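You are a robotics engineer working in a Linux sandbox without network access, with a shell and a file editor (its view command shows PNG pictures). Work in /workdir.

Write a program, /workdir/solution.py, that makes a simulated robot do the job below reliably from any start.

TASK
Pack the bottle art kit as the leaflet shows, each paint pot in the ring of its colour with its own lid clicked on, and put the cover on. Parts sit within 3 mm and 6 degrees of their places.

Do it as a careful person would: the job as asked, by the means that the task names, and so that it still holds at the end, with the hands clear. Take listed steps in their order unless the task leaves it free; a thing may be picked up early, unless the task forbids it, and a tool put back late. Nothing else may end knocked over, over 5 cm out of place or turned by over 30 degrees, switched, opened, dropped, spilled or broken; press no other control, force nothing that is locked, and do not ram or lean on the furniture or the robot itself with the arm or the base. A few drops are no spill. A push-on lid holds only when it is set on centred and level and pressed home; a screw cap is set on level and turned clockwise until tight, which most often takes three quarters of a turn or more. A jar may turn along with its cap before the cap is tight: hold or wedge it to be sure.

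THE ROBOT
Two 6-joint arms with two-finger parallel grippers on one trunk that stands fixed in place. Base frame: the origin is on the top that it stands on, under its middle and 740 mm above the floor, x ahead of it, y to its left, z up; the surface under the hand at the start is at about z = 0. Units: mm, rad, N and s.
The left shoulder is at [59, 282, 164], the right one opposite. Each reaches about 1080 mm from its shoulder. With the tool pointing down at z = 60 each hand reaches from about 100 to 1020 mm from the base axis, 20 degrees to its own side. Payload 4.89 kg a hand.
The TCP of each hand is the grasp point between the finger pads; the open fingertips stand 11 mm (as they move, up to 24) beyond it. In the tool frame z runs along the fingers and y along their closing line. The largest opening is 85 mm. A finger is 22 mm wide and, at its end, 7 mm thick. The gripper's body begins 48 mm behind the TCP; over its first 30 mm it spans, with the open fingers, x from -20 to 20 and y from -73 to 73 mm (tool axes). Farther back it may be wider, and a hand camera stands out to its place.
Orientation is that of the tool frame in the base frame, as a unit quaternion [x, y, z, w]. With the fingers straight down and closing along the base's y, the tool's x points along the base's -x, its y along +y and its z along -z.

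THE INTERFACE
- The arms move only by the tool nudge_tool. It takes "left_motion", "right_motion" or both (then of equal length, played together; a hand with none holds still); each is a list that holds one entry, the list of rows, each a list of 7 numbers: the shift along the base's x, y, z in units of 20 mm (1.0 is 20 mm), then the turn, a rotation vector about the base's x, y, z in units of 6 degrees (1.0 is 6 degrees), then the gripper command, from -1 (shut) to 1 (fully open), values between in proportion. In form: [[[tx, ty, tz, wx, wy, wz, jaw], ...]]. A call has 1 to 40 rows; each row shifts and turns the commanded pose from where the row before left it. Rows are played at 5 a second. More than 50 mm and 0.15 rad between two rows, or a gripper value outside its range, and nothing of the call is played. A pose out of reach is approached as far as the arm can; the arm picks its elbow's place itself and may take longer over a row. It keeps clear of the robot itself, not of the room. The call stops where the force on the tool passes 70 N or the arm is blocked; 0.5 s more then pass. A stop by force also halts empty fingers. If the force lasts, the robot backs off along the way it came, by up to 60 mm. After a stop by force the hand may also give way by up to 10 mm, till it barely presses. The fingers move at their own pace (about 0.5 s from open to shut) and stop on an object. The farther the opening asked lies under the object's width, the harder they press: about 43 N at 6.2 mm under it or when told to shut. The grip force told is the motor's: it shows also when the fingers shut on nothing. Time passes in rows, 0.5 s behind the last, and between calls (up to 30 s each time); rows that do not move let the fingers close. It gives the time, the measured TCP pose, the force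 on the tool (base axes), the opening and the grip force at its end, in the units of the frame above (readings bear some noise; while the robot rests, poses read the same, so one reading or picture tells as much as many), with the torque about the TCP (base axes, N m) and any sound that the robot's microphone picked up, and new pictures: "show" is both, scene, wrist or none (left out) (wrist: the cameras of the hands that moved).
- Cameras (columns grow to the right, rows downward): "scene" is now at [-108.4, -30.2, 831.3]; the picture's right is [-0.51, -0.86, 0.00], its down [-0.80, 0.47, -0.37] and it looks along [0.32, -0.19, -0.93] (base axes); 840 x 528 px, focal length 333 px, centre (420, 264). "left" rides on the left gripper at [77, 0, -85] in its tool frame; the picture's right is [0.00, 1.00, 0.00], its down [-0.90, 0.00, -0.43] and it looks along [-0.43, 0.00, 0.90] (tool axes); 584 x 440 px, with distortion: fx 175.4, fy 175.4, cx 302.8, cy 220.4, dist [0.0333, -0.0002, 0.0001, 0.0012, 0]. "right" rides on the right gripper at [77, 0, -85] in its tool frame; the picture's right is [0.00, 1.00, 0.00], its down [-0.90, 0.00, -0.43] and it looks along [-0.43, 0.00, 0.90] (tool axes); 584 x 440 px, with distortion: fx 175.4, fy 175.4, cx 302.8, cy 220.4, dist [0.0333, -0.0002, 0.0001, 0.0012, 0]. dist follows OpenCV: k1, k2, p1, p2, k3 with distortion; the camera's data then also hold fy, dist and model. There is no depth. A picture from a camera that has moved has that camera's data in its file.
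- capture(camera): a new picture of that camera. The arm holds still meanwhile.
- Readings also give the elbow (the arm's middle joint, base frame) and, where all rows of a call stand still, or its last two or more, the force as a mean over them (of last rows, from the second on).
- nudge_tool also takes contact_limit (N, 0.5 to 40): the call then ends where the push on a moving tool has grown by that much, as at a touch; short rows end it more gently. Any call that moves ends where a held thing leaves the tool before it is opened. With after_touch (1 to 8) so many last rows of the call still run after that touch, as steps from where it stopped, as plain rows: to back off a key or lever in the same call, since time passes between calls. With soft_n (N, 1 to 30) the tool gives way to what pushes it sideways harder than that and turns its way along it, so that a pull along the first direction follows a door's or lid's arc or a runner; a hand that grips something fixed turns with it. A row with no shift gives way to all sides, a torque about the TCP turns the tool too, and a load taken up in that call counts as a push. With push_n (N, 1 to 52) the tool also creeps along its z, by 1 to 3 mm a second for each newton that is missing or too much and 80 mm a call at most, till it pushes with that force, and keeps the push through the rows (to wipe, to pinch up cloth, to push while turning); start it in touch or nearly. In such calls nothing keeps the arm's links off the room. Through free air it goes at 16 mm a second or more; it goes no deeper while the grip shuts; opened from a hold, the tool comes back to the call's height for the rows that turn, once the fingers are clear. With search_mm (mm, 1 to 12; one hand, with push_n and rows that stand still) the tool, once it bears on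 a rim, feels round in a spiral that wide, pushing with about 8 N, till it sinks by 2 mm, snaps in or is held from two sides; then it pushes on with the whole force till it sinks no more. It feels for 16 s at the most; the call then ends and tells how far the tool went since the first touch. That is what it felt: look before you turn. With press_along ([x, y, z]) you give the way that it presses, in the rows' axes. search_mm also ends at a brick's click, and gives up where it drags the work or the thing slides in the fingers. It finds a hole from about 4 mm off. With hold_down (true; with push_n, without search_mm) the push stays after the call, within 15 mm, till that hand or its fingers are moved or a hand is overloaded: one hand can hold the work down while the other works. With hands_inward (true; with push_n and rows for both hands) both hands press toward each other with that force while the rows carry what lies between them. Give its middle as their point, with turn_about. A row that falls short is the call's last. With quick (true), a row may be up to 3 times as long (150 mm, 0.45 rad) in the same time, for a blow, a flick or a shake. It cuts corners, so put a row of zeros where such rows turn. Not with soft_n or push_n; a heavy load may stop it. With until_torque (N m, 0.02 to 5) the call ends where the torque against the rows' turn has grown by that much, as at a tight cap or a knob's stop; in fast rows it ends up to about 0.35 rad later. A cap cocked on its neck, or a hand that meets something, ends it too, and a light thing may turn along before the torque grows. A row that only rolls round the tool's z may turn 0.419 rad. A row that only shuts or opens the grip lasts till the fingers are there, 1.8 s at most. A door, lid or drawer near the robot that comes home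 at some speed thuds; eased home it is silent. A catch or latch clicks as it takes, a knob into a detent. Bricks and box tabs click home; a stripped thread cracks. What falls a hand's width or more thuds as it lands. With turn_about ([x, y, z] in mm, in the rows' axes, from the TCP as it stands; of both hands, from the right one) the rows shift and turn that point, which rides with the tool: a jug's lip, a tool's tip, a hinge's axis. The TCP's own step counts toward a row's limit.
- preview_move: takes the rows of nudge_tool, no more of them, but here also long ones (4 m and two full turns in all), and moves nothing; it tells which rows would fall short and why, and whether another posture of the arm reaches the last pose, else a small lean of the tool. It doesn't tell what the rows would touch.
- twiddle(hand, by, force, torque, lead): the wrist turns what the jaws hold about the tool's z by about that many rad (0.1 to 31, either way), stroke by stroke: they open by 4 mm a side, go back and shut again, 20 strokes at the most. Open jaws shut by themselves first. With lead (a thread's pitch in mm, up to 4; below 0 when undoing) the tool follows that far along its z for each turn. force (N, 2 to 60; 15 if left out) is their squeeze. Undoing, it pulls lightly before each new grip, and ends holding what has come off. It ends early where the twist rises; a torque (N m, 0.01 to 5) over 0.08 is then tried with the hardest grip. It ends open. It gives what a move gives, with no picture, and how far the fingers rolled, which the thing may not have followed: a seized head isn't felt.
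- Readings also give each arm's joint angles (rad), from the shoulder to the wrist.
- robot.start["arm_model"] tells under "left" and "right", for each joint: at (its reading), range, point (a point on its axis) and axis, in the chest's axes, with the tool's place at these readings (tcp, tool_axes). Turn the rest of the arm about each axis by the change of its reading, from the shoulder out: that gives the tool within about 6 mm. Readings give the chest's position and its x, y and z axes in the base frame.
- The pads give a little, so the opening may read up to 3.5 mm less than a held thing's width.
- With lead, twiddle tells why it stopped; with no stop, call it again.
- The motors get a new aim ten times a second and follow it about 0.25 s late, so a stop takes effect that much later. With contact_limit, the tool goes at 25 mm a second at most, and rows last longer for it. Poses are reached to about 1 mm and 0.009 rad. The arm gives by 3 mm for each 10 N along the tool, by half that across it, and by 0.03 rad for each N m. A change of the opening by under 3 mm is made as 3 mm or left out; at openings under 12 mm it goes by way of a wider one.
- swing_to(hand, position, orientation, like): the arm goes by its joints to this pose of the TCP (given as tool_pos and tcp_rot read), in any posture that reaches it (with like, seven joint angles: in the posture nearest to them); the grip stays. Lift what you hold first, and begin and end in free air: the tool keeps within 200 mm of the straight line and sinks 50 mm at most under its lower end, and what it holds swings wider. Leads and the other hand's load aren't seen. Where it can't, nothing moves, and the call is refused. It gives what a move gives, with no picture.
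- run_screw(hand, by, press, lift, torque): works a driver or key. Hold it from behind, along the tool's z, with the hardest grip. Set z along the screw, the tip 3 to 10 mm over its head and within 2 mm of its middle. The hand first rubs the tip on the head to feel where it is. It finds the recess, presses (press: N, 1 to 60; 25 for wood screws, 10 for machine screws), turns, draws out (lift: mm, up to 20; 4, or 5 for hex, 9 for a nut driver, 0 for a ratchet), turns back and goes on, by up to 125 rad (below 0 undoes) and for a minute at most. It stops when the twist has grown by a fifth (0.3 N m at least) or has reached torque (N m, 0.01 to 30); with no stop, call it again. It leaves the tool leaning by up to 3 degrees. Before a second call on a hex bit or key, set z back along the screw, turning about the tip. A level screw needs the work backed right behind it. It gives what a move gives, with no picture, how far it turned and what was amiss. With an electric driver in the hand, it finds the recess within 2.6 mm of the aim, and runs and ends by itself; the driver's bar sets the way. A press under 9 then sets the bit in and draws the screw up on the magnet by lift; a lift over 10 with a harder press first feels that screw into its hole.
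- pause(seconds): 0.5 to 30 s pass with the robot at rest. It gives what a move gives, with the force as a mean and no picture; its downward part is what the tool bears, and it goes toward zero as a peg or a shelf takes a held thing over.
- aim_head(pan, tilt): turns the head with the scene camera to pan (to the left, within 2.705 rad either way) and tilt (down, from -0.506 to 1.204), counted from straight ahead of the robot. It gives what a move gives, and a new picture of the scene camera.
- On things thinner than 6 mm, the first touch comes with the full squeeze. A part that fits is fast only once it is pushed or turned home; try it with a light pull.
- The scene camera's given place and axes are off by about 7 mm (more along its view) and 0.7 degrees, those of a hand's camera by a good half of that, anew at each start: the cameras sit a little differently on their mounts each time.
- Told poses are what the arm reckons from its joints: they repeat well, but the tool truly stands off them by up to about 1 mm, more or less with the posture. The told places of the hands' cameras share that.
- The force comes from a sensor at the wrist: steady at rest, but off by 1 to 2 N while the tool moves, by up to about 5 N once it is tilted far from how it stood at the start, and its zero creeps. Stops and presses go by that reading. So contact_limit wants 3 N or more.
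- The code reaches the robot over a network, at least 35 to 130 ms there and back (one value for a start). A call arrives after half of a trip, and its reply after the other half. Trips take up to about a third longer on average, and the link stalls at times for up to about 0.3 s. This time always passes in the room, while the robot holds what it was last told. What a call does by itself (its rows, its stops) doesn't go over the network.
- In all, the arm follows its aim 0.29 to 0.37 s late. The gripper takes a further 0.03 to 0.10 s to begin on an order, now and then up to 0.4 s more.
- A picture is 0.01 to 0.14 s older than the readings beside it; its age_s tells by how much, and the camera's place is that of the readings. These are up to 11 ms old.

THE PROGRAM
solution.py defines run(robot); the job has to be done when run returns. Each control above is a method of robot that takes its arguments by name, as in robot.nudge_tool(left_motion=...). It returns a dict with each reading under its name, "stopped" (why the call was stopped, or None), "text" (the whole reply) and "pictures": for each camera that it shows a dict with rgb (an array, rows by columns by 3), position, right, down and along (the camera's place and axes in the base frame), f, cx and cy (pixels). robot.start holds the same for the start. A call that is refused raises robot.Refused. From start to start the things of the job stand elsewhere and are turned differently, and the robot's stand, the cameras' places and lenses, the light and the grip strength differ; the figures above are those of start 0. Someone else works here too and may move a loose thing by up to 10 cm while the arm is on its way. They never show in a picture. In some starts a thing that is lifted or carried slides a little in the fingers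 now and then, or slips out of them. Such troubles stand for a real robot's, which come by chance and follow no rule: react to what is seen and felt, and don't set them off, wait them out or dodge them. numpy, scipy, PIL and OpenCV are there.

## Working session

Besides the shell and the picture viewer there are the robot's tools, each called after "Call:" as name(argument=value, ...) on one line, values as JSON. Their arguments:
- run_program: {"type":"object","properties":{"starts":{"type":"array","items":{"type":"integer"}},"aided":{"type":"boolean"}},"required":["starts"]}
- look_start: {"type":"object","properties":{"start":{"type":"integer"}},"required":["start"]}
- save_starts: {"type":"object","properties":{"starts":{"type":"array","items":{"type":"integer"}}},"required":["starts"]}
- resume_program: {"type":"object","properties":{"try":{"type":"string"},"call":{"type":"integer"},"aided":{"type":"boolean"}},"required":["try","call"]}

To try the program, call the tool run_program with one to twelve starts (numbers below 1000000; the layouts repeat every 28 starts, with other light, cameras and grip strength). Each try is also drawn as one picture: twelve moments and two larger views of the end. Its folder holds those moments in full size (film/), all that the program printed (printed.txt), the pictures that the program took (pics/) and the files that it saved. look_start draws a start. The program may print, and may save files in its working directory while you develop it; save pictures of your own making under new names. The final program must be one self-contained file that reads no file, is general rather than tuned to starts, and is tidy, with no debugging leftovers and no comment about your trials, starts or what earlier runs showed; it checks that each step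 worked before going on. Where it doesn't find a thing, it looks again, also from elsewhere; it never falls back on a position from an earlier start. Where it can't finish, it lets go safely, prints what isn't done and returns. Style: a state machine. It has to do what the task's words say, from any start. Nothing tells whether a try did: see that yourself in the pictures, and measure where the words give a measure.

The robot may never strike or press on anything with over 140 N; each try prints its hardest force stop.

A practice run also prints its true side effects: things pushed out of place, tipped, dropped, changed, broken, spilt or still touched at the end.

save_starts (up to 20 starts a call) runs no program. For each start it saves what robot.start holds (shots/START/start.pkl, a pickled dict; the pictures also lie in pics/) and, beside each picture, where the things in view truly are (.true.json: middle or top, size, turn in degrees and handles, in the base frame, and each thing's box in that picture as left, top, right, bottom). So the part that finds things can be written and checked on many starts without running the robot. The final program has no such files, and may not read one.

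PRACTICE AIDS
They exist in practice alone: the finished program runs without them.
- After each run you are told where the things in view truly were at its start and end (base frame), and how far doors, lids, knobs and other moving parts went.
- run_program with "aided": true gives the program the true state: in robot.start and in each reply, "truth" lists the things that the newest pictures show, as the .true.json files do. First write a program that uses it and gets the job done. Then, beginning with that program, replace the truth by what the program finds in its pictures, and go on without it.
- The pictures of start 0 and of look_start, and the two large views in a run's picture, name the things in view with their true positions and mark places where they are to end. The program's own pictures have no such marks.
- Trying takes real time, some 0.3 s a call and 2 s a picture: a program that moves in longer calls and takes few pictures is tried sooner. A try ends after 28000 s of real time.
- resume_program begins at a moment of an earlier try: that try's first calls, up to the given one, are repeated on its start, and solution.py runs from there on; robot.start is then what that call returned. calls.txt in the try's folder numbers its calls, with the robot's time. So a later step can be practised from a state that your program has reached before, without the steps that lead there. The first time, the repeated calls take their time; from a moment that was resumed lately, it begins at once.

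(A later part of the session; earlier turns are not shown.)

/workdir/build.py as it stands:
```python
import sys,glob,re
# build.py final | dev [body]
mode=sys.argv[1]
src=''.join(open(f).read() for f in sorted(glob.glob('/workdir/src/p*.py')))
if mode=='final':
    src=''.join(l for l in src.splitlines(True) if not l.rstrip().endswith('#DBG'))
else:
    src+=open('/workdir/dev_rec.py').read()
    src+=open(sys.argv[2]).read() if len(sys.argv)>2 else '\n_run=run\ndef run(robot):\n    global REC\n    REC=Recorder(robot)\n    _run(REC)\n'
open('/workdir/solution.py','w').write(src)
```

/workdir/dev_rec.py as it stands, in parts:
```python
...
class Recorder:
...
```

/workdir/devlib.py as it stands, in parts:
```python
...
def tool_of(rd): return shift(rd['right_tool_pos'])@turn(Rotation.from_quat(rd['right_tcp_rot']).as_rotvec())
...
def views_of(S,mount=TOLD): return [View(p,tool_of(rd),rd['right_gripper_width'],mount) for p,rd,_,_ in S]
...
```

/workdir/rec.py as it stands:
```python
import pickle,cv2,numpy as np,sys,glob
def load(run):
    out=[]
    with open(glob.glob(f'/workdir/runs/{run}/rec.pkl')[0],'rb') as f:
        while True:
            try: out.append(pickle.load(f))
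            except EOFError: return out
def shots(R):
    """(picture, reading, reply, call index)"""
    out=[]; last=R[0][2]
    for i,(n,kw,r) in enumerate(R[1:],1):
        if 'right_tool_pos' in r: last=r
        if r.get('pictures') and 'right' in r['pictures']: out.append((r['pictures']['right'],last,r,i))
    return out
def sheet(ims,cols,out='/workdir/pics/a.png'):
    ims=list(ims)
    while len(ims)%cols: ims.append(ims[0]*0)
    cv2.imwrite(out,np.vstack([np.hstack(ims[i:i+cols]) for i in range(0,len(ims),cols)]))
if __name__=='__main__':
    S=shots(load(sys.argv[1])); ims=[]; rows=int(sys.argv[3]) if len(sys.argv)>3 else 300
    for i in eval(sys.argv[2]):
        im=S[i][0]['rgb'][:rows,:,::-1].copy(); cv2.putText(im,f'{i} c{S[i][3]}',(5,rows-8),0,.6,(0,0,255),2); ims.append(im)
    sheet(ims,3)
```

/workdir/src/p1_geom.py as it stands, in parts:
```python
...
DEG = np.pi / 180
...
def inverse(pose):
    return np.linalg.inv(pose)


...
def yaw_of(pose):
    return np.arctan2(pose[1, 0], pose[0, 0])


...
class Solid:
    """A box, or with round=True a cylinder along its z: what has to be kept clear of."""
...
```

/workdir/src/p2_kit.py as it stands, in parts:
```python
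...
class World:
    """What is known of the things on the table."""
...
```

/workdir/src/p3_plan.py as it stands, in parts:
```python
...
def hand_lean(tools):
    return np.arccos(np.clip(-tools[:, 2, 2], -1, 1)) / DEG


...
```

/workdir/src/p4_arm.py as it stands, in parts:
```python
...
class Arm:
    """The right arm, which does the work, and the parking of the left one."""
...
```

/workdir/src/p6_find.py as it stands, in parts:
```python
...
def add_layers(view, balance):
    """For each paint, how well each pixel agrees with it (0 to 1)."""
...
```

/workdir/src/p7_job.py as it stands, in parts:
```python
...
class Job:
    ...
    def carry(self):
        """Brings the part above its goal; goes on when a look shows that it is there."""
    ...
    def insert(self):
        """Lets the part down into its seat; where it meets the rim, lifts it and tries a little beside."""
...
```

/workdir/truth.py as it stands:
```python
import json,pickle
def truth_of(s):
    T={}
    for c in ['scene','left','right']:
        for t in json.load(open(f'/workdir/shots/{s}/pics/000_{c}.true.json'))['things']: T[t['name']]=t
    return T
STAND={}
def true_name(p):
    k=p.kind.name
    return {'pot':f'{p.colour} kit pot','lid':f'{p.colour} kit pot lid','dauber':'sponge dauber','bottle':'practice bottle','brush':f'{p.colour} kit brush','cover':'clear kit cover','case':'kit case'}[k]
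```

Call:
run_program(starts=[0,1,2,3,4,5,6,11,13,19,20,25], aided=true)

```text
start 0: the program did not end by itself; ended at 56 s after 39 calls; force stops 0; side effects: none; picture: runs/016_start0/film.png
truly, at the start (base frame, mm): kit case middle [230.0, -128.0, 26.0], turned -1.0 degrees; blue kit pot middle [280.0, 193.0, 24.0], turned 5.0 degrees; yellow kit pot middle [108.0, 4.0, 15.0], turned 123.0 degrees; green kit pot middle [279.0, 107.0, 24.0], turned -107.0 degrees; red kit pot middle [132.0, 116.0, 15.0], turned 90.0 degrees; white kit pot middle [186.0, 101.0, 24.0], turned 95.0 degrees; black kit pot middle [263.0, 34.0, 24.0], turned -178.0 degrees; practice bottle middle [399.0, 56.0, 19.0], turned 33.0 degrees; sponge dauber middle [452.0, -242.0, 29.0], turned 178.0 degrees; orange kit brush middle [222.0, -448.0, 24.0], turned -90.0 degrees; purple kit brush middle [272.0, -448.0, 24.0], turned -90.0 degrees; clear kit cover middle [417.0, -458.0, 45.0], turned -90.0 degrees; blue kit pot lid middle [448.0, 233.0, 14.0], turned 64.0 degrees; yellow kit pot lid middle [380.0, 238.0, 14.0], turned -60.0 degrees; green kit pot lid middle [421.0, 152.0, 14.0], turned -24.0 degrees; red kit pot lid middle [483.0, 81.0, 14.0], turned -14.0 degrees
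truly, at the end (base frame, mm): kit case middle [230.0, -128.0, 26.0], turned -1.0 degrees; blue kit pot middle [280.0, 193.0, 24.0], turned 5.0 degrees; yellow kit pot middle [108.0, 4.0, 15.0], turned 123.0 degrees; green kit pot middle [279.0, 107.0, 24.0], turned -107.0 degrees; red kit pot middle [132.0, 116.0, 15.0], turned 90.0 degrees; white kit pot middle [186.0, 101.0, 24.0], turned 95.0 degrees; black kit pot middle [263.0, 34.0, 24.0], turned -178.0 degrees; practice bottle middle [399.0, 56.0, 19.0], turned 33.0 degrees; sponge dauber middle [452.0, -242.0, 29.0], turned 178.0 degrees; orange kit brush middle [222.0, -448.0, 24.0], turned -90.0 degrees; purple kit brush middle [272.0, -448.0, 24.0], turned -90.0 degrees; clear kit cover middle [417.0, -458.0, 45.0], turned -90.0 degrees; blue kit pot lid middle [448.0, 233.0, 14.0], turned 64.0 degrees; yellow kit pot lid middle [380.0, 238.0, 14.0], turned -60.0 degrees; green kit pot lid middle [421.0, 152.0, 14.0], turned -24.0 degrees; red kit pot lid middle [483.0, 81.0, 14.0], turned -14.0 degrees

start 1: the simulator could not run this start; take another

start 2: the program ran to its end; ended at 535 s after 323 calls; force stops 0; side effects: none; picture: runs/016_start2/film.png
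truly, at the start (base frame, mm): kit case middle [262.0, -128.0, 26.0], turned -90.0 degrees; blue kit pot middle [332.0, 113.0, 24.0], turned -46.0 degrees; yellow kit pot middle [179.0, 58.0, 24.0], turned -113.0 degrees; green kit pot middle [285.0, 245.0, 24.0], turned -173.0 degrees; red kit pot middle [194.0, 283.0, 24.0], turned 140.0 degrees; white kit pot middle [83.0, 163.0, 15.0], turned 161.0 degrees; black kit pot middle [114.0, -47.0, 15.0], turned 25.0 degrees; practice bottle middle [449.0, 68.0, 19.0], turned 88.0 degrees; sponge dauber middle [382.0, -194.0, 29.0], turned 163.0 degrees; orange kit brush middle [222.0, -398.0, 24.0], turned -90.0 degrees; purple kit brush middle [272.0, -398.0, 24.0], turned -90.0 degrees; clear kit cover middle [373.0, -406.0, 45.0], turned 89.0 degrees; blue kit pot lid middle [418.0, 267.0, 14.0], turned -135.0 degrees; yellow kit pot lid middle [441.0, -84.0, 14.0], turned -25.0 degrees; green kit pot lid middle [372.0, 176.0, 14.0], turned -20.0 degrees; red kit pot lid middle [496.0, 175.0, 14.0], turned 163.0 degrees
truly, at the end (base frame, mm): kit case middle [262.0, -128.0, 26.0], turned -90.0 degrees; blue kit pot middle [314.0, -33.0, 33.0], turned 1.0 degrees; green kit pot middle [314.0, -127.0, 33.0], turned -173.0 degrees; black kit pot middle [268.0, -127.0, 33.0], turned 116.0 degrees; practice bottle middle [283.0, -218.0, 33.0], turned -90.0 degrees; sponge dauber middle [290.0, -170.0, 38.0], turned -32.0 degrees; orange kit brush middle [222.0, -397.0, 24.0], turned -90.0 degrees; purple kit brush middle [271.0, -397.0, 24.0], turned -90.0 degrees; clear kit cover middle [398.0, -403.0, 45.0], turned -90.0 degrees; blue kit pot lid middle [314.0, -33.0, 46.0], turned -45.0 degrees; yellow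 kit pot lid middle [314.0, -80.0, 46.0], turned -10.0 degrees; green kit pot lid middle [314.0, -127.0, 46.0], turned -155.0 degrees; red kit pot lid middle [268.0, -32.0, 46.0], turned 118.0 degrees; white kit pot lid middle [268.0, -80.0, 46.0], turned -59.0 degrees; black kit pot lid middle [268.0, -127.0, 46.0], turned -97.0 degrees; kit project board middle [337.0, -128.0, 14.0], turned -90.0 degrees
Setback: the fingers did not close on the purple brush.
Setback: the arm was held up on its way.
Setback: the arm was held up on its way.
Setback: the arm was held up on its way.
Setback: the arm was held up on its way.
Setback: the arm was held up on its way.
Setback: the arm was held up on its way.
Setback: the arm was held up on its way.
Setback: the arm was held up on its way.
Setback: the arm was held up on its way.
Setback: the arm was held up on its way.
Setback: the arm was held up on its way.
Setback: the arm was held up on its way.
Cannot go on: the purple brush does not go into its place.
Not done: purple brush, orange brush, clear cover.

start 3: the simulator could not run this start; take another

start 4: the program ran to its end; ended at 542 s after 324 calls; force stops 0; side effects: none; picture: runs/016_start4/film.png
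truly, at the start (base frame, mm): kit case middle [262.0, -178.0, 26.0], turned -90.0 degrees; blue kit pot middle [241.0, 198.0, 24.0], turned 79.0 degrees; yellow kit pot middle [91.0, -6.0, 15.0], turned 77.0 degrees; green kit pot middle [318.0, 122.0, 24.0], turned 148.0 degrees; red kit pot middle [118.0, 66.0, 15.0], turned 125.0 degrees; white kit pot middle [175.0, 78.0, 24.0], turned -123.0 degrees; black kit pot middle [287.0, 12.0, 24.0], turned -90.0 degrees; practice bottle middle [434.0, -142.0, 19.0], turned 86.0 degrees; sponge dauber middle [469.0, -290.0, 29.0], turned 120.0 degrees; purple kit brush middle [273.0, -447.0, 24.0], turned -90.0 degrees; clear kit cover middle [417.0, -458.0, 45.0], turned -90.0 degrees; blue kit pot lid middle [393.0, -38.0, 14.0], turned -18.0 degrees; yellow kit pot lid middle [525.0, 124.0, 5.0], turned -3.0 degrees; green kit pot lid middle [381.0, 46.0, 14.0], turned 108.0 degrees; red kit pot lid middle [346.0, 224.0, 14.0], turned 3.0 degrees; white kit pot lid middle [438.0, 197.0, 14.0], turned 118.0 degrees
truly, at the end (base frame, mm): kit case middle [263.0, -178.0, 26.0], turned -90.0 degrees; yellow kit pot middle [315.0, -129.0, 33.0], turned 79.0 degrees; green kit pot middle [314.0, -176.0, 33.0], turned 163.0 degrees; white kit pot middle [268.0, -129.0, 33.0], turned 162.0 degrees; black kit pot middle [269.0, -177.0, 33.0], turned 59.0 degrees; practice bottle middle [283.0, -267.0, 33.0], turned -90.0 degrees; sponge dauber middle [291.0, -219.0, 38.0], turned -60.0 degrees; orange kit brush middle [222.0, -447.0, 24.0], turned -90.0 degrees; purple kit brush middle [203.0, -182.0, 40.0], turned -90.0 degrees; clear kit cover middle [417.0, -458.0, 45.0], turned -90.0 degrees; blue kit pot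 lid middle [314.0, -83.0, 46.0], turned 88.0 degrees; yellow kit pot lid middle [315.0, -129.0, 46.0], turned -48.0 degrees; green kit pot lid middle [314.0, -176.0, 46.0], turned -13.0 degrees; red kit pot lid middle [268.0, -82.0, 46.0], turned -71.0 degrees; white kit pot lid middle [268.0, -129.0, 46.0], turned 42.0 degrees; black kit pot lid middle [269.0, -177.0, 46.0], turned -177.0 degrees
Setback: the arm was held up on its way.
Setback: the arm was held up on its way.
Setback: the arm was held up on its way.
Setback: the arm was held up on its way.
Setback: the arm was held up on its way.
Setback: the arm was held up on its way.
Setback: the arm was held up on its way.
Setback: the arm was held up on its way.
Setback: the arm was held up on its way.
Setback: the arm was held up on its way.
Setback: the arm was held up on its way.
Setback: the arm was held up on its way.
Setback: the arm was held up on its way.
Setback: the arm was held up on its way.
Cannot go on: the orange brush does not go into its place.
Not done: orange brush, clear cover.

start 5: the program ran to its end; ended at 583 s after 338 calls; force stops 0; side effects: none; picture: runs/016_start5/film.png
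truly, at the start (base frame, mm): kit case middle [262.0, -78.0, 26.0], turned -90.0 degrees; blue kit pot middle [337.0, 118.0, 24.0], turned -49.0 degrees; yellow kit pot middle [55.0, 136.0, 15.0], turned 168.0 degrees; green kit pot middle [118.0, 11.0, 15.0], turned 24.0 degrees; red kit pot middle [180.0, 224.0, 24.0], turned -173.0 degrees; white kit pot middle [44.0, 275.0, 15.0], turned 7.0 degrees; black kit pot middle [274.0, 285.0, 24.0], turned -94.0 degrees; practice bottle middle [419.0, 17.0, 19.0], turned 178.0 degrees; sponge dauber middle [330.0, -273.0, 29.0], turned 104.0 degrees; orange kit brush middle [222.0, -348.0, 24.0], turned -90.0 degrees; purple kit brush middle [272.0, -348.0, 24.0], turned -90.0 degrees; clear kit cover middle [428.0, -433.0, 45.0], turned -172.0 degrees; blue kit pot lid middle [375.0, 287.0, 14.0], turned 69.0 degrees; yellow kit pot lid middle [520.0, 175.0, 10.0], turned -83.0 degrees; green kit pot lid middle [372.0, 168.0, 14.0], turned 11.0 degrees; red kit pot lid middle [422.0, -73.0, 14.0], turned -122.0 degrees
truly, at the end (base frame, mm): kit case middle [262.0, -78.0, 26.0], turned -90.0 degrees; blue kit pot middle [314.0, 18.0, 33.0], turned -5.0 degrees; black kit pot middle [267.0, -76.0, 33.0], turned 101.0 degrees; practice bottle middle [283.0, -167.0, 33.0], turned -90.0 degrees; sponge dauber middle [291.0, -120.0, 38.0], turned -77.0 degrees; orange kit brush middle [228.0, -81.0, 40.0], turned -90.0 degrees; purple kit brush middle [203.0, -82.0, 40.0], turned -90.0 degrees; clear kit cover middle [262.0, -78.0, 54.0], turned -90.0 degrees; blue kit pot lid middle [314.0, 18.0, 46.0], turned 114.0 degrees; yellow kit pot lid middle [314.0, -29.0, 46.0], turned -37.0 degrees; green kit pot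 lid middle [314.0, -77.0, 46.0], turned -109.0 degrees; red kit pot lid middle [268.0, 18.0, 46.0], turned -153.0 degrees; white kit pot lid middle [268.0, -29.0, 46.0], turned 7.0 degrees; black kit pot lid middle [267.0, -76.0, 46.0], turned -59.0 degrees; kit project board middle [337.0, -78.0, 14.0], turned -90.0 degrees; art kit leaflet middle [618.0, -86.0, 133.0], turned -88.0 degrees
The kit is packed and covered.

start 6: the program crashed; ended at 745 s after 374 calls; force stops 0; side effects: none; picture: runs/016_start6/film.png
truly, at the start (base frame, mm): kit case middle [127.0, -168.0, 24.0], turned -2.0 degrees; blue kit pot middle [234.0, 203.0, 24.0], turned -49.0 degrees; yellow kit pot middle [187.0, 144.0, 24.0], turned -173.0 degrees; green kit pot middle [331.0, 35.0, 24.0], turned 154.0 degrees; red kit pot middle [176.0, 219.0, 24.0], turned 43.0 degrees; white kit pot middle [170.0, 324.0, 24.0], turned -66.0 degrees; black kit pot middle [328.0, 101.0, 24.0], turned 36.0 degrees; practice bottle middle [341.0, -46.0, 19.0], turned 66.0 degrees; sponge dauber middle [440.0, -167.0, 29.0], turned -150.0 degrees; orange kit brush middle [204.0, -344.0, 24.0], turned -91.0 degrees; purple kit brush middle [254.0, -346.0, 24.0], turned -91.0 degrees; clear kit cover middle [370.0, -369.0, 45.0], turned -83.0 degrees; blue kit pot lid middle [442.0, 218.0, 14.0], turned 179.0 degrees; yellow kit pot lid middle [499.0, 231.0, 14.0], turned -100.0 degrees; green kit pot lid middle [448.0, 292.0, 14.0], turned -58.0 degrees; red kit pot lid middle [356.0, 186.0, 14.0], turned 118.0 degrees
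truly, at the end (base frame, mm): kit case middle [127.0, -167.0, 24.0], turned -2.0 degrees; green kit pot middle [128.0, -116.0, 31.0], turned -101.0 degrees; red kit pot middle [33.0, -159.0, 26.0], turned -4.0 degrees; black kit pot middle [126.0, -162.0, 31.0], turned -128.0 degrees; practice bottle middle [217.0, -149.0, 37.0], turned -2.0 degrees; sponge dauber middle [169.0, -140.0, 39.0], turned 43.0 degrees; orange kit brush middle [204.0, -344.0, 24.0], turned -91.0 degrees; purple kit brush middle [129.0, -227.0, 39.0], turned -2.0 degrees; clear kit cover middle [393.0, -372.0, 45.0], turned -83.0 degrees; blue kit pot lid middle [33.0, -113.0, 38.0], turned -107.0 degrees; yellow kit pot lid middle [80.0, -114.0, 41.0], turned -26.0 degrees; green kit pot lid middle [127.0, -116.0, 44.0], turned -140.0 degrees; red kit pot lid middle [32.0, -159.0, 38.0], turned 87.0 degrees; white kit pot lid middle [79.0, -160.0, 41.0], turned -65.0 degrees; black kit pot lid middle [125.0, -162.0, 44.0], turned 6.0 degrees; kit project board middle [326.0, -78.0, 14.0], turned -91.0 degrees
Setback: the fingers did not close on the white pot.
Setback: the arm was held up on its way.
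Setback: the fingers did not close on the orange brush.
Traceback (most recent call last):
  File "solution.py", line 1960, in run
    _run(REC)
    ~~~~^^^^^
  File "solution.py", line 1911, in run
    state = state()
  File "solution.py", line 1603, in search
    identify(world, missing, views)
    ~~~~~~~~^^^^^^^^^^^^^^^^^^^^^^^
  File "solution.py", line 1354, in identify
    for _, pose, shown in candidates(world, part, views)[:24 if part.colour == 'white' else 8]]
                          ~~~~~~~~~~^^^^^^^^^^^^^^^^^^^^
  File "solution.py", line 1292, in candidates
    for place in proposals(world, thing, views):
                 ~~~~~~~~~^^^^^^^^^^^^^^^^^^^^^
  File "solution.py", line 1264, in proposals
    for place in spots[np.argsort(-(votes * weights).sum(0) / (weights.sum(0) + 0.1))]:
                 ~~~~~^^^^^^^^^^^^^^^^^^^^^^^^^^^^^^^^^^^^^^^^^^^^^^^^^^^^^^^^^^^^^^^^
IndexError: index 0 is out of bounds for axis 0 with size 0

start 11: the simulator could not run this start; take another

start 13: the program ran to its end; ended at 701 s after 351 calls; force stops 0; side effects: none; picture: runs/016_start13/film.png
truly, at the start (base frame, mm): kit case middle [262.0, -78.0, 26.0], turned -90.0 degrees; blue kit pot middle [305.0, 302.0, 24.0], turned 63.0 degrees; yellow kit pot middle [147.0, 129.0, 15.0], turned -140.0 degrees; green kit pot middle [337.0, 247.0, 24.0], turned -21.0 degrees; red kit pot middle [194.0, 229.0, 24.0], turned -25.0 degrees; black kit pot middle [284.0, 254.0, 24.0], turned -8.0 degrees; practice bottle middle [441.0, -37.0, 19.0], turned 113.0 degrees; sponge dauber middle [452.0, -107.0, 29.0], turned -151.0 degrees; orange kit brush middle [222.0, -348.0, 24.0], turned -90.0 degrees; purple kit brush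 middle [272.0, -348.0, 24.0], turned -90.0 degrees; clear kit cover middle [417.0, -358.0, 45.0], turned -90.0 degrees; blue kit pot lid middle [415.0, 49.0, 14.0], turned -165.0 degrees; yellow kit pot lid middle [471.0, 251.0, 14.0], turned 38.0 degrees; green kit pot lid middle [474.0, 47.0, 14.0], turned 6.0 degrees; red kit pot lid middle [512.0, 195.0, 12.0], turned 112.0 degrees; white kit pot lid middle [393.0, 213.0, 14.0], turned -18.0 degrees
truly, at the end (base frame, mm): kit case middle [263.0, -77.0, 26.0], turned -90.0 degrees; practice bottle middle [283.0, -167.0, 33.0], turned -90.0 degrees; sponge dauber middle [291.0, -119.0, 38.0], turned 13.0 degrees; orange kit brush middle [229.0, -82.0, 40.0], turned -90.0 degrees; purple kit brush middle [203.0, -82.0, 40.0], turned -90.0 degrees; clear kit cover middle [263.0, -78.0, 54.0], turned -90.0 degrees; blue kit pot lid middle [314.0, 18.0, 46.0], turned -106.0 degrees; yellow kit pot lid middle [314.0, -29.0, 46.0], turned 83.0 degrees; green kit pot lid middle [314.0, -76.0, 46.0], turned -55.0 degrees; red kit pot lid middle [268.0, 18.0, 46.0], turned -97.0 degrees; white kit pot lid middle [268.0, -29.0, 46.0], turned -47.0 degrees; black kit pot lid middle [268.0, -77.0, 46.0], turned 109.0 degrees; kit project board middle [337.0, -78.0, 14.0], turned -90.0 degrees; art kit leaflet middle [629.0, -114.0, 133.0], turned -90.0 degrees
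The kit is packed and covered.

start 19: the simulator could not run this start; take another

start 20: the simulator could not run this start; take another

start 25: the program ran to its end; ended at 576 s after 341 calls; force stops 0; side effects: none; picture: runs/016_start25/film.png
truly, at the start (base frame, mm): kit case middle [262.0, -78.0, 26.0], turned -90.0 degrees; blue kit pot middle [326.0, 182.0, 24.0], turned -82.0 degrees; yellow kit pot middle [-8.0, 112.0, 15.0], turned 1.0 degrees; green kit pot middle [246.0, 192.0, 24.0], turned -162.0 degrees; red kit pot middle [185.0, 260.0, 24.0], turned 167.0 degrees; white kit pot middle [201.0, 326.0, 24.0], turned 131.0 degrees; black kit pot middle [249.0, 268.0, 24.0], turned -57.0 degrees; practice bottle middle [446.0, 25.0, 19.0], turned 0.0 degrees; sponge dauber middle [457.0, -107.0, 29.0], turned -176.0 degrees; orange kit brush middle [222.0, -348.0, 24.0], turned -90.0 degrees; purple kit brush middle [272.0, -348.0, 24.0], turned -90.0 degrees; clear kit cover middle [417.0, -358.0, 45.0], turned -90.0 degrees; blue kit pot lid middle [399.0, -77.0, 14.0], turned -63.0 degrees; yellow kit pot lid middle [514.0, 241.0, 11.0], turned -118.0 degrees; green kit pot lid middle [374.0, 165.0, 14.0], turned 165.0 degrees; red kit pot lid middle [381.0, 337.0, 14.0], turned -66.0 degrees
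truly, at the end (base frame, mm): kit case middle [263.0, -77.0, 26.0], turned -90.0 degrees; blue kit pot middle [314.0, 19.0, 33.0], turned -38.0 degrees; yellow kit pot middle [314.0, -28.0, 33.0], turned -40.0 degrees; green kit pot middle [315.0, -76.0, 33.0], turned -162.0 degrees; red kit pot middle [268.0, 18.0, 33.0], turned 94.0 degrees; white kit pot middle [269.0, -29.0, 33.0], turned 40.0 degrees; black kit pot middle [268.0, -77.0, 33.0], turned 148.0 degrees; practice bottle middle [446.0, 25.0, 19.0], turned 0.0 degrees; sponge dauber middle [457.0, -107.0, 29.0], turned -176.0 degrees; orange kit brush middle [222.0, -347.0, 24.0], turned -90.0 degrees; purple kit brush middle [272.0, -347.0, 24.0], turned -90.0 degrees; clear kit cover middle [417.0, -358.0, 45.0], turned -90.0 degrees; blue kit pot lid middle [314.0, 19.0, 46.0], turned 13.0 degrees; yellow kit pot lid middle [314.0, -28.0, 46.0], turned -120.0 degrees; green kit pot lid middle [315.0, -76.0, 46.0], turned 44.0 degrees; red kit pot lid middle [293.0, -8.0, 44.0], turned -145.0 degrees
Setback: the arm was held up on its way.
Cannot go on: the hand has no room to take the red lid to its place.
Not done: red lid, sponge dauber, white bottle, purple brush, orange brush, clear cover.
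```

```bash
cd /workdir; free -m; dmesg 2>/dev/null | tail -5; cat /sys/fs/cgroup/memory.events 2>/dev/null; cat /sys/fs/cgroup/memory.max /sys/fs/cgroup/memory.peak 2>/dev/null; df -h . | tail -1; for d in runs/016_*; do echo $d $(ls $d | tr '\n' ' ') $(wc -l < $d/calls.txt 2>/dev/null) $(du -sm $d | cut -f1); done; tail -3 runs/016_start0/calls.txt runs/016_start0/printed.txt runs/016_start0/log.txt
```

```text
               total        used        free      shared  buff/cache   available
Mem:            3984         345        3413          13         450        3639
Swap:              0           0           0
/dev/vda        252G  3.7G   78G   5% /
runs/016_start0 calls.txt dump.pkl film film.png pics printed.txt rec.pkl solution.py 39 28
runs/016_start1 dump.pkl log.txt pics printed.txt rec.pkl solution.py 25
runs/016_start11 dump.pkl log.txt pics printed.txt rec.pkl solution.py 27
runs/016_start13 calls.txt dump.pkl film film.png log.txt pics printed.txt rec.pkl solution.py 351 148
runs/016_start19 dump.pkl log.txt pics printed.txt rec.pkl solution.py 27
runs/016_start2 calls.txt dump.pkl film film.png log.txt pics printed.txt rec.pkl solution.py 323 134
runs/016_start20 dump.pkl log.txt pics printed.txt rec.pkl solution.py 26
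runs/016_start25 calls.txt dump.pkl film film.png log.txt pics printed.txt rec.pkl solution.py 341 149
runs/016_start3 dump.pkl log.txt pics printed.txt rec.pkl solution.py 25
runs/016_start4 calls.txt dump.pkl film film.png log.txt pics printed.txt rec.pkl solution.py 324 137
runs/016_start5 calls.txt dump.pkl film film.png log.txt pics printed.txt rec.pkl solution.py 338 143
runs/016_start6 calls.txt dump.pkl film film.png log.txt pics printed.txt rec.pkl solution.py 374 160bash: runs/016_start1/calls.txt: No such file or directory
bash: runs/016_start11/calls.txt: No such file or directory
bash: runs/016_start19/calls.txt: No such file or directory
bash: runs/016_start20/calls.txt: No such file or directory
bash: runs/016_start3/calls.txt: No such file or directory
tail: option used in invalid context -- 3
```

```bash
cd /workdir && for s in 2 4; do echo "== $s"; awk '/CHOOSE purple brush/{p=1} p' runs/016_start$s/log.txt | grep -v '^  case' | cut -c1-230 | head -n 26; done; echo == 6;  grep -B4 -A3 SETBACK runs/016_start6/log.txt | cut -c1-220; echo == 25; awk '/CHOOSE red lid/{p=1} p' runs/016_start25/log.txt | cut -c1-220
```

```text
== 2
CHOOSE purple brush 282 455 [274.69, -17.31, 0.45]
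  plan clear cover cost 0.23 lean [0.0] open 34 spot [0.0, 0.0, 1.0, 398.86, -403.28, 9.02]
  look 284 True 0.95 101.35 [-0.14, 0.07, 0.0] [372.99, -405.83, 45.38] T[373, -406, 45] y89 t0
  hold 0.86 75.56 [-0.03, 0.06, 0.07, 0.01, -0.02, 0.09] 144
  grip 287 16.0 [-0.16, 0.22, -0.42] [-1.4, 0.0, 1.5]
  held 0.88 80.15 | loose 0.92 [-0.0, 0.0, -0.09, 0.03, 0.11, -0.14] 
  load 290 [398.88, -404.14, 85.01] T[398, -404, 85] y-90 t0 off [308.39, 30.56, 0.65]
  call 291 [398.4, -403.1, 91.2] F [0.0, -0.5, -1.9] w 16.0 stopped in row 14 (right hand): the force on the tool changed by as much as was asked; the []
  check 294 True 0.99 100.79 [-0.34, 0.81, 0.26, 0.0, 0.0, 0.37] [306.76, -9.16, 0.48] T[398, -403, 45] y-90 t0 T[262, -128, 26] y-90 t0
CHOOSE purple brush 294 479 [274.69, -17.31, 0.45]
  plan purple brush cost 7.0 lean [14.77] open 20 spot None
  look 296 True 0.92 93.63 [0.07, 0.15, 0.03] [272.81, -398.05, 23.94] T[272, -397, 24] y-90 t9
  hold 0.88 54.88 [0.2, -0.11, -0.01, 0.03, -0.02, -0.19] 41
  grip 300 0.0 [-0.66, 0.13, 13.29] [-0.4, 0.7, 6.3]
SETBACK 300 the fingers did not close on the purple brush
LOST purple brush
found purple brush 0.97 0.95 [271.47, -398.01, 23.57] tilt 90.09 False T[271, -397, 24] y-90 t5
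CHOOSE purple brush 310 501 [274.19, -17.66, 0.16]
  plan purple brush cost 6.24 lean [15.1] open 20 spot None
SETBACK 311 the arm was held up on its way
CHOOSE purple brush 311 512 [274.19, -17.66, 0.16]
  plan purple brush cost 5.52 lean [15.1] open 20 spot None
SETBACK 312 the arm was held up on its way
CHOOSE purple brush 312 514 [274.19, -17.66, 0.16]
  plan purple brush cost 5.53 lean [15.1] open 20 spot None
SETBACK 313 the arm was held up on its way
== 4
CHOOSE purple brush 294 499 [275.14, -17.91, 0.47]
  plan purple brush cost 1.5 lean [14.75] open 28 spot None
  look 296 True 0.89 121.21 [0.24, 0.36, 0.24] [272.89, -448.06, 23.68] T[273, -447, 24] y-90 t9
  hold 0.83 78.7 [0.1, 0.14, -0.15, 0.0, 0.0, 0.2] 57
  grip 299 9.9 [-0.76, 0.21, 0.38] [-0.1, -0.6, 0.6]
  held 0.72 91.42 | loose 0.88 [0.06, -0.05, 2.32, 0.0, -3.31, -0.36] SLID
  load 302 [202.25, -181.49, 79.38] T[202, -181, 81] y-90 t6 off [1.55, 37.98, 3.02]
  held 0.82 90.55 | loose 0.91 [-0.12, 0.03, -1.91, -0.0, 2.66, 0.27] 
  load 304 [203.82, -182.61, 51.52] T[203, -182, 54] y-90 t6 off [0.63, 10.3, 0.23]
  held 0.95 74.11 | loose 1.0 [-0.14, 0.01, -1.58, -0.0, 2.31, 0.24] 
  load 306 [203.39, -182.32, 40.42] T[203, -182, 42] y-90 t6 off [0.32, -0.57, 0.34]
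  INSERT purple brush 0 drop 0.0 force [0.5, -0.7, 1.3] [0.32, -0.57, 0.34]
  check 309 True 0.97 115.55 [-0.22, 0.22, -0.3, -0.0, 0.1, -0.32] [0.31, -0.3, 0.34] T[203, -182, 40] y-90 t9 T[263, -178, 26] y-90 t0
CHOOSE purple brush 309 521 [0.31, -0.3, 0.34]
CHOOSE orange brush 309 521 [265.41, -16.71, 0.12]
  plan orange brush cost 3.06 lean [14.95] open 28 spot None
SETBACK 310 the arm was held up on its way
CHOOSE orange brush 310 524 [265.41, -16.71, 0.12]
  plan orange brush cost 2.91 lean [14.95] open 28 spot None
SETBACK 311 the arm was held up on its way
CHOOSE orange brush 311 525 [265.41, -16.71, 0.12]
  plan orange brush cost 2.9 lean [14.95] open 28 spot None
SETBACK 312 the arm was held up on its way
CHOOSE orange brush 312 526 [265.41, -16.71, 0.12]
  plan orange brush cost 2.9 lean [14.95] open 28 spot None
SETBACK 313 the arm was held up on its way
== 6
  plan white pot cost 1.85 lean [0.0] open 46 spot None
  look 162 True 0.9 55.75 [0.57, -0.23, 0.09] [170.36, 323.85, 23.83] T[170, 324, 24] y-66 t0
  hold 0.79 33.41 [-0.09, 0.02, -0.16, -0.01, 0.08, 0.0] 33
  grip 165 24.4 [0.33, 0.53, 10.15] [-1.1, -0.5, 3.9]
SETBACK 165 the fingers did not close on the white pot
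LOST white pot
SETBACK 169 the arm was held up on its way
found white pot 0.6 0.8 [170.79, 324.51, 23.89] tilt 0.0 False T[171, 324, 24] y-66 t0
CHOOSE white pot 217 436 [494.33, -10.72, 3.53]
  plan white pot cost 1.46 lean [0.0] open 46 spot None
--
  plan orange brush cost 3.79 lean [14.75] open 28 spot None
  look 370 True 0.95 119.08 [-0.07, 0.73, 0.5] [203.61, -344.54, 23.45] T[204, -344, 24] y-91 t9
  hold 0.98 87.88 [-0.01, -0.09, -0.05, 0.13, 0.03, -0.2] 61
  grip 373 0.0 [-0.41, -0.26, 46.25] [-1.0, 1.7, -0.7]
SETBACK 373 the fingers did not close on the orange brush
LOST orange brush
== 25
CHOOSE red lid 257 451 [339.48, -33.5, 0.3]
  plan red lid cost 0.01 lean [0.0] open 49 spot None
  look 259 True 0.95 50.19 [0.33, -0.02, 0.03] [380.95, 336.53, 14.48] T[381, 337, 14] y-66 t0
  hold 0.93 43.0 [0.41, 0.05, 0.09, -0.01, -0.01, -0.0] 40
  grip 262 30.8 [-0.14, -0.07, 0.14] [0.4, 0.1, 0.1]
  held 0.0 48.5 | loose 0.64 [2.92, -0.04, 10.5, 0.03, 10.26, -0.04] SLID
  case 0.98 283.14 [-0.01, 0.07, -0.14, -0.02, -0.08, -0.02]
  load 265 [269.56, 13.72, 75.61] T[274, 10, 82] y-126 t1 off [3.8, 29.34, 10.54]
  held 0.74 49.0 | loose 0.78 [-0.12, -0.03, -0.33, 0.02, 1.07, -0.04] 
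  case 0.98 271.98 [0.2, -0.18, 0.11, 0.28, -0.14, 0.03]
  load 267 [267.32, 16.31, 86.91] T[272, 12, 92] y-126 t10 off [0.92, 40.74, 0.55]
  held 0.73 49.0 | loose 0.85 [-0.27, -0.01, -0.78, 0.01, 2.38, -0.02] 
  case 0.98 253.67 [-0.13, -0.03, -0.22, -0.21, 0.09, -0.16]
  load 269 [266.35, 16.91, 56.8] T[271, 12, 62] y-126 t10 off [0.78, 10.72, 0.31]
  call 270 [268.0, 15.3, 77.8] F [-0.4, 0.4, 0.7] w 30.8 stopped in row 12 (right hand): the force on the tool changed by as much as was asked; the []
  held 0.79 49.0 | loose 0.86 [-0.33, -0.01, -0.2, 0.0, 0.76, -0.01] 
  case 0.98 245.19 [-0.11, -0.22, 0.45, -0.05, -0.08, 0.01]
  load 271 [267.03, 16.55, 47.1] T[272, 12, 52] y-126 t10 off [0.2, 0.7, 0.31]
  INSERT red lid 0 drop 0.0 force [-0.4, 0.4, 0.7] [0.2, 0.7, 0.31]
  push 18 [-3.1, -4.1, 18.8] [0.79, 0.16, -4.09]
  push 32 [-5.2, -6.7, 31.8] [0.99, 0.26, -4.09]
  push 50 [-8.4, -10.5, 49.7] [1.19, 0.56, -4.19]
  case 0.94 287.45 [-0.45, 0.89, -0.47, -0.02, 0.05, 0.08]
  check 284 False 0.43 54.59 [-0.11, -0.24, 0.55, -0.06, 0.02, -0.0] [0.26, 0.55, 0.06] T[293, -8, 44] y-145 t135 T[263, -77, 26] y-90 t0
LOST red lid
found red lid 0.52 0.54 [295.8, -10.33, 35.15] tilt 0.0 False T[293, -8, 44] y-145 t135
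CHOOSE red lid 340 571 [39.28, -10.98, 0.23]
STUCK 340 the hand has no room to take the red lid to its place
```

```bash
cd /workdir && cat >> devlib.py <<'E'

def dumps(run):
    out=[]
    with open(f'/workdir/runs/{run}/dump.pkl','rb') as f:
        while True:
            try: out.append(pickle.load(f))
            except EOFError: return out
def world_of(d):
    w=World(); w.board=d['board']; w.case.pose=d['case']; w.surveyed=True
    for p,(pose,packed) in zip(w.parts,d['parts']): p.pose,p.packed=pose,packed
    w.racks=[Solid(a,b) for a,b in d['racks']]
    return w
class Run:
    def __init__(s,run):
        s.name=run; s.R=load(run); s.S={x[3]:x for x in shots(s.R)}; s.D={d['n']:d for d in dumps(run)}
    def view(s,n,layers=True):
        d=s.D[n]; v=views_of([s.S[n]],d['mount'])[0]
        if layers: add_layers(v,d['bal'])
        return v
    def truth(s,n,part):
        return next((t for t in s.S[n][2].get('truth',[]) if t['name']==true_name(part)),None)
    def tool(s,n): return tool_of(s.S[n][1])
E
cat > t_slide.py <<'E'
from devlib import *
import sys
for run in sys.argv[1:]:
    r=Run(run); base=None
    for n,d in r.D.items():
        if d['state'] not in('grasp','look_at_load'): continue
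        p=World().parts[d['part']]; t=r.truth(n,p)
        if t is None: continue
        c=carry(inverse(r.tool(n)),np.array(t['centre'],float))
        if d['state']=='grasp': base=c; t0=t; yaw0=yaw_of(r.tool(n)); continue
        if base is not None and np.abs(c-base).max()>1.45: print(run,n,p,c-base,'tilt',t0['tilt'],t['tilt'],'lean',hand_lean(r.tool(n)[None]))
E
python3 t_slide.py 016_start2 016_start4 016_start5 016_start6 016_start13 016_start25
```

```text
016_start2 275 white bottle [ 4.31 -0.16  1.24] tilt 0 4 lean [0.34]
016_start2 277 white bottle [ 4.67 -0.59  1.03] tilt 0 2 lean [1.95]
016_start2 279 white bottle [ 4.49 -0.19  1.74] tilt 0 2 lean [1.95]
016_start5 47 green pot [-1.47  0.2   0.3 ] tilt 0 1 lean [0.36]
016_start5 183 red pot [ 0.   -1.55  0.  ] tilt 0 0 lean [0.11]
016_start5 283 white bottle [ 0.61 -1.53  0.41] tilt 0 0 lean [0.16]
016_start5 330 clear cover [-0.09  0.42  4.3 ] tilt 0 0 lean [0.26]
016_start5 332 clear cover [-0.36 -0.2   4.5 ] tilt 0 1 lean [0.57]
016_start5 334 clear cover [-0.58 -0.06  4.69] tilt 0 0 lean [0.7]
016_start13 94 green lid [-0.76 -1.7  -0.11] tilt 0 0 lean [0.41]
016_start13 153 black pot [-0.56 -1.85  0.9 ] tilt 0 1 lean [0.11]
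016_start13 155 black pot [-0.6  -1.88  0.  ] tilt 0 1 lean [0.51]
016_start13 157 black pot [-0.33 -1.78  0.4 ] tilt 0 1 lean [0.16]
016_start13 172 white pot [-1.21  1.7  -0.18] tilt 0 1 lean [0.26]
016_start13 243 red lid [-1.88  0.18  0.21] tilt 30 2 lean [11.87]
016_start13 245 red lid [-1.68  1.03 -0.16] tilt 30 1 lean [11.62]
016_start13 277 white bottle [-2.26 -1.54  0.41] tilt 0 0 lean [0.32]
016_start13 279 white bottle [-2.46 -0.84  0.71] tilt 0 0 lean [0.32]
016_start13 281 white bottle [-1.7  -1.57 -0.06] tilt 0 1 lean [0.77]
016_start13 328 orange brush [-1.54 -0.73  0.15] tilt 9 6 lean [0.26]
016_start25 265 red lid [ 9.49 -0.11  3.67] tilt 0 1 lean [0.67]
016_start25 267 red lid [9.02 0.22 3.87] tilt 0 10 lean [10.34]
016_start25 269 red lid [9.44 0.6  3.73] tilt 0 10 lean [9.91]
016_start25 271 red lid [9.47 0.13 4.04] tilt 0 10 lean [9.86]
```

```bash
cd /workdir && cat > t_short.py <<'E'
from devlib import *
import sys,re
for run in sys.argv[1:]:
    R=load(run); last=None; k=0
    for n,(name,kw,r) in enumerate(R):
        if name=='nudge_tool' and 'right_motion' in kw and not r['stopped']:
            rows=np.array(kw['right_motion'][0]); goal=np.array(last['right_tool_pos'])+20*rows[:,:3].sum(0)
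            d=goal-np.array(r['right_tool_pos'])
            if np.linalg.norm(d)>3 and 'push_n' not in kw:
                k+=1
                if k<5:
                    txt=[l for l in r['text'].splitlines() if not re.match(r'\s*(clock|left_|right_|chest|head|truth|pictures)',l)]
                    print(run,n,'short',d,'at',r['right_tool_pos'],'q',np.array(r['right_joint angles'])/DEG,'|',' '.join(txt)[:330])
        if 'right_tool_pos' in r: last=r
E
python3 t_short.py 016_start2 016_start4 016_start6 016_start25 016_start13
```

```text
016_start2 103 short [ 1.07  0.69 11.  ] at [313.5, -127.0, 75.0] q [ 28.99  -2.81   0.   136.82 134.47  90.13  88.98] | right joints allow a turn about the tool's z of: [1.396, -4.538]
016_start2 124 short [ 0.67  0.6  11.  ] at [314.3, -79.8, 74.8] q [ 35.01   2.81   0.   131.09 134.07  90.3   80.1 ] | right joints allow a turn about the tool's z of: [1.571, -4.363]
016_start2 144 short [-0.   -0.21  6.2 ] at [313.4, -32.3, 80.1] q [ 40.11   7.28   0.   124.9  132.01  90.18 -20.  ] | right joints allow a turn about the tool's z of: [3.316, -2.618]
016_start2 210 short [ 0.88  0.67 10.8 ] at [267.2, -126.3, 75.0] q [ 32.6   -7.22   0.   140.49 133.61  89.61 167.48] | right joints allow a turn about the tool's z of: [0.0, -5.934]
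016_start4 103 short [ 0.67  0.69 11.  ] at [313.0, -177.1, 74.8] q [ 21.49  -8.42   0.   141.52 133.1   90.13  81.42] | right joints allow a turn about the tool's z of: [1.571, -4.363]
016_start4 124 short [ 1.18  0.72 11.1 ] at [313.1, -129.8, 74.7] q [ 28.71  -2.92   0.   136.82 134.01  90.18  73.91] | right joints allow a turn about the tool's z of: [1.745, -4.189]
016_start4 144 short [-0.01  0.51  7.1 ] at [313.9, -82.5, 79.0] q [ 34.61   1.78   0.   131.32 133.38  90.01 -25.61] | right joints allow a turn about the tool's z of: [3.491, -2.618]
016_start4 220 short [ 0.99  0.91 10.7 ] at [268.3, -177.3, 75.0] q [ 24.81 -14.09   0.   145.47 131.61  90.18 159.91] | right joints allow a turn about the tool's z of: [0.175, -5.76]
016_start6 103 short [-0.43  0.98 11.08] at [125.1, -116.8, 73.2] q [ 54.49 -15.93   0.   147.71 134.01  92.7   26.13] | right joints allow a turn about the tool's z of: [2.618, -3.491]
016_start6 123 short [0.47 1.03 6.08] at [77.5, -115.5, 75.4] q [ 63.43 -16.67   0.   147.48 132.12  93.11 -24.98] | right joints allow a turn about the tool's z of: [3.491, -2.618]
016_start6 143 short [-0.33  1.14  6.48] at [30.5, -114.2, 72.3] q [ 72.71 -15.53   0.   147.42 133.1   93.62 -75.69] | right joints allow a turn about the tool's z of: [4.363, -1.745]
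016_start6 163 short [-0.54 -0.35 -8.25] at [170.9, 324.2, 52.0] q [ 71.28  43.37   0.    73.68 116.88  90.01 -19.82] | right joints allow a turn about the tool's z of: [0.0, -1.92]
016_start25 112 short [0.55 0.01 6.8 ] at [312.9, -76.7, 79.4] q [ 35.41   2.29   0.   130.69 133.33  90.18  95.68] | right joints allow a turn about the tool's z of: [1.396, -4.712]
016_start25 132 short [0.92 0.2  6.7 ] at [312.7, -29.9, 79.4] q [ 40.22   7.39   0.   125.08 132.81  89.9   40.62] | right joints allow a turn about the tool's z of: [2.269, -3.665]
016_start25 153 short [ 0.47  0.39 11.2 ] at [312.8, 18.0, 74.6] q [ 44.58  12.89   0.   119.12 132.3   90.01 -15.18] | right joints allow a turn about the tool's z of: [3.316, -2.793]
016_start25 235 short [ 1.37  0.37 10.9 ] at [266.7, -76.8, 74.8] q [  39.3    -0.8     0.    134.82  134.3    89.78 -170.68] | right joints allow a turn about the tool's z of: [5.934, 0.0]
016_start13 102 short [-0.14  0.41  6.4 ] at [313.7, -76.6, 80.0] q [ 35.58   2.52   0.   130.29 132.81  90.53  95.63] | right joints allow a turn about the tool's z of: [1.396, -4.712]
016_start13 122 short [ 0.07 -0.    7.1 ] at [314.7, -28.8, 79.1] q [ 40.39   7.79   0.   124.62 132.41  90.18  40.62] | right joints allow a turn about the tool's z of: [2.269, -3.665]
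016_start13 143 short [ 0.76 -0.11 11.4 ] at [314.9, 18.1, 74.7] q [ 44.58  13.01   0.   118.89 132.18  90.3  -15.18] | right joints allow a turn about the tool's z of: [3.316, -2.793]
016_start13 209 short [ 1.07  0.29 10.8 ] at [268.2, -76.7, 75.1] q [  39.19   -0.57    0.    134.59  134.3    89.9  -170.91] | right joints allow a turn about the tool's z of: [5.934, 0.0]
```

```bash
cd /workdir && sed -i "s/if np.linalg.norm(d)>3 and 'push_n' not in kw:/if np.linalg.norm(d)>3 and 'push_n' not in kw and kw.get('contact_limit')!=40:/" t_short.py && python3 t_short.py 016_start2 016_start4 016_start6 016_start25 016_start13 016_start5; python3 - <<'E'
import sys; sys.path.insert(0,'/workdir')
from rec import load
R=load('016_start4'); print(R[310][2]['text'][:1500])
E
```

```text
016_start2 298 short [  0.65  -3.24 -10.81] at [271.9, -370.2, 52.3] q [ -6.02 -27.67   0.   158.71 132.81 104.91  83.19] | right hand out of reach, approached as far as the arm can: row 10 (row 10: the arm would meet the robot's body; short by 5.0 mm and 0.0 rad) right joints allow a turn about the tool's z of: [1.571, -4.363]
016_start2 311 short [-14.94  -9.13 -40.08] at [285.8, -402.9, 134.2] q [ -47.9   -44.58    0.    146.39   90.93   79.3  -138.71] | right hand out of reach, approached as far as the arm can: row 28 (row 28: the arm would meet the robot's body; short by 18.0 mm and 0.0 rad) right joints allow a turn about the tool's z of: [5.411, -0.524]
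016_start2 312 short [ -1.24  -0.73 -32.98] at [272.1, -411.3, 127.1] q [ -52.83  -47.38    0.    147.71   88.41   80.5  -143.93] | right hand out of reach, approached as far as the arm can: row 3 (row 3: the arm would meet the robot's body; short by 13.0 mm and 0.0 rad) right joints allow a turn about the tool's z of: [0.0, -0.524]
016_start2 313 short [ -1.24  -0.73 -32.98] at [272.1, -411.3, 127.1] q [ -52.71  -47.38    0.    147.71   88.52   80.5  -143.93] | right hand out of reach, approached as far as the arm can: row 3 (row 3: the arm would meet the robot's body; short by 33.0 mm and 0.0 rad) right joints allow a turn about the tool's z of: [0.0, -0.524]
016_start4 310 short [  19.88 -139.65  -10.8 ] at [221.3, -303.4, 105.6] q [ -8.19 -45.61   0.   150.8   97.8   88.98  81.82] | right hand out of reach, approached as far as the arm can: row 4 (row 4: the arm would meet the robot's body; short by 26.0 mm and 0.017 rad) right joints allow a turn about the tool's z of: [1.571, -0.873]
016_start4 311 short [  20.38 -138.55  -10.7 ] at [220.8, -304.5, 105.5] q [ -8.42 -45.72   0.   150.8   97.8   89.09  81.7 ] | right hand out of reach, approached as far as the arm can: row 1 (row 1: the arm would meet the robot's body; short by 34.0 mm and 0.035 rad) right joints allow a turn about the tool's z of: [1.571, -0.873]
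016_start4 312 short [  20.28 -138.55  -10.7 ] at [220.9, -304.5, 105.5] q [ -8.42 -45.72   0.   150.8   97.8   89.09  81.7 ] | right hand out of reach, approached as far as the arm can: row 1 (row 1: the arm would meet the robot's body; short by 35.0 mm and 0.035 rad) right joints allow a turn about the tool's z of: [1.571, -0.873]
016_start4 313 short [  20.28 -138.55  -10.7 ] at [220.9, -304.5, 105.5] q [ -8.42 -45.72   0.   150.8   97.8   89.09  81.7 ] | right hand out of reach, approached as far as the arm can: row 1 (row 1: the arm would meet the robot's body; short by 35.0 mm and 0.035 rad) right joints allow a turn about the tool's z of: [1.571, -0.873]
016_start6 163 short [-0.54 -0.35 -8.25] at [170.9, 324.2, 52.0] q [ 71.28  43.37   0.    73.68 116.88  90.01 -19.82] | right joints allow a turn about the tool's z of: [0.0, -1.92]
016_start6 169 short [-8.99 18.62 -0.1 ] at [217.2, 437.6, 135.1] q [70.82 60.39  0.   29.11 89.5  90.13 -0.4 ] | right hand out of reach, approached as far as the arm can: row 5 (row 5: the arm would meet the robot's body; short by 6.0 mm and 0.052 rad) right joints allow a turn about the tool's z of: [2.967, -2.967]
016_start6 371 short [-12.26  -0.29 -44.59] at [220.7, -339.4, 85.5] q [-14.73 -37.82   0.   151.09  98.72  93.68  77.41] | right hand out of reach, approached as far as the arm can: row 3 (row 3: the arm would meet the robot's body; short by 5.0 mm and 0.0 rad) right joints allow a turn about the tool's z of: [0.0, -0.698]
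016_start25 282 short [0.74 1.03 6.6 ] at [267.1, 16.3, 100.0] q [ 48.7    7.51   0.   121.01 128.97  90.3  -86.17] | right joints allow a turn about the tool's z of: [4.538, -1.396]
clock: 523.5
left_tool_pos: [-73.6, 186.2, 715.0]
left_tcp_rot: [0.706, 0.708, 0.001, -0.001]
left_ft_force: [1.7, -0.3, 0.0]
left_wrist_torque: [0.06, 0.23, 0.0]
left_gripper_width: 85.1
left_finger_force: 0.1
left_joint angles: [1.569, 0.002, 0.0, 0.346, 0.344, 1.571, 0.0]
left_elbow: [53.0, 419.0, 589.0]
right_tool_pos: [221.3, -303.4, 105.6]
right_tcp_rot: [0.707, 0.705, -0.031, -0.057]
right_ft_force: [-0.4, 0.1, -0.2]
right_wrist_torque: [-0.03, -0.01, 0.03]
right_gripper_width: 28.5
right_finger_force: 0.2
right_joint angles: [-0.143, -0.796, 0.0, 2.632, 1.707, 1.553, 1.428]
right_elbow: [-238.9, -369.9, 462.1]
right hand out of reach, approached as far as the arm can: row 4 (row 4: the arm would meet the robot's body; short by 26.0 mm and 0.017 rad)
right joints allow a turn about the tool's z of: [1.571, -0.873]
chest position: [-0.0, 0.1, 163.9]
chest axes: [[1.0, 0.0, 0.0], [0.0, 1.0, 0.0], [0.0, 0.0, 1.0]]
head pan, tilt: [-0.246, 1.107]
```

```bash
cd /workdir && python3 - <<'E'
import sys; sys.path.insert(0,'/workdir')
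from rec import load
import numpy as np
R=load('016_start6')
for n in (161,163,164):
    print(n,R[n][0],{k:(np.round(np.array(v[0]).sum(0),2),len(v[0])) if 'motion' in k else v for k,v in R[n][1].items()}); print('\n'.join(l for l in R[n][2]['text'].splitlines() if not l.startswith(('left','chest','head'))))
E
cat > body.py <<'E'
def run(robot):
    global REC
    REC=robot=Recorder(robot)
    arm=Arm(robot)
    def pv(rows):
        r=robot.preview_move(right_motion=[rows]); print({k:v for k,v in r.items() if k!='truth'})
    jaw=2*46/85-1
    pv([[0,0,-.25,0,0,0,jaw]]*12)
    pv([[0,0,-.25,0,0,0,1]]*12)
    pv([[0,0,-.25,0,0,0,-1]]*12)
    pv([[-.25,0,0,0,0,0,jaw]]*30)
    pv([[0,0,0,0,0,.5,jaw]]*30)
E
python3 build.py dev body.py
```

```text
161 nudge_tool {'right_motion': (array([ 2.44, 24.33, -0.45, -0.39,  0.15, 22.89,  1.65]), 20)}
clock: 359.1
right_tool_pos: [169.7, 322.8, 98.5]
right_tcp_rot: [0.711, -0.703, -0.001, -0.002]
right_ft_force: [-0.2, -0.3, -0.3]
right_wrist_torque: [0.03, -0.03, 0.02]
right_gripper_width: 46.3
right_finger_force: 0.1
right_joint angles: [1.244, 0.703, 0.0, 1.253, 1.96, 1.571, -0.339]
right_elbow: [140.9, -157.0, 488.2]
right joints allow a turn about the tool's z of: [1.571, -2.618]
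163 nudge_tool {'right_motion': (array([ 0.03,  0.05, -2.74, -0.04,  0.01,  0.05,  1.07]), 13), 'contact_limit': 5.0}
clock: 363.1
right_tool_pos: [170.9, 324.2, 52.0]
right_tcp_rot: [0.713, -0.701, 0.001, 0.001]
right_ft_force: [-0.7, 0.6, 0.0]
right_wrist_torque: [-0.09, -0.11, 0.02]
right_gripper_width: 46.3
right_finger_force: 0.0
right_joint angles: [1.244, 0.757, 0.0, 1.286, 2.04, 1.571, -0.346]
right_elbow: [147.0, -141.1, 472.9]
right joints allow a turn about the tool's z of: [0.0, -1.92]
164 nudge_tool {'right_motion': (array([ 0.  ,  0.  ,  0.  ,  0.  , -0.  , -0.  , -0.67]), 1)}
clock: 364.6
right_tool_pos: [170.9, 324.2, 53.9]
right_tcp_rot: [0.713, -0.701, 0.0, 0.001]
right_ft_force: [-1.1, -0.5, 3.9]
right_mean force: [-1.21, -0.17, 2.92]
right_wrist_torque: [-0.05, -0.04, 0.0]
right_gripper_width: 24.4
right_finger_force: 36.7
right_joint angles: [1.244, 0.756, 0.0, 1.285, 2.037, 1.571, -0.346]
right_elbow: [147.0, -142.0, 472.9]
right joints allow a turn about the tool's z of: [1.571, -2.618]
```

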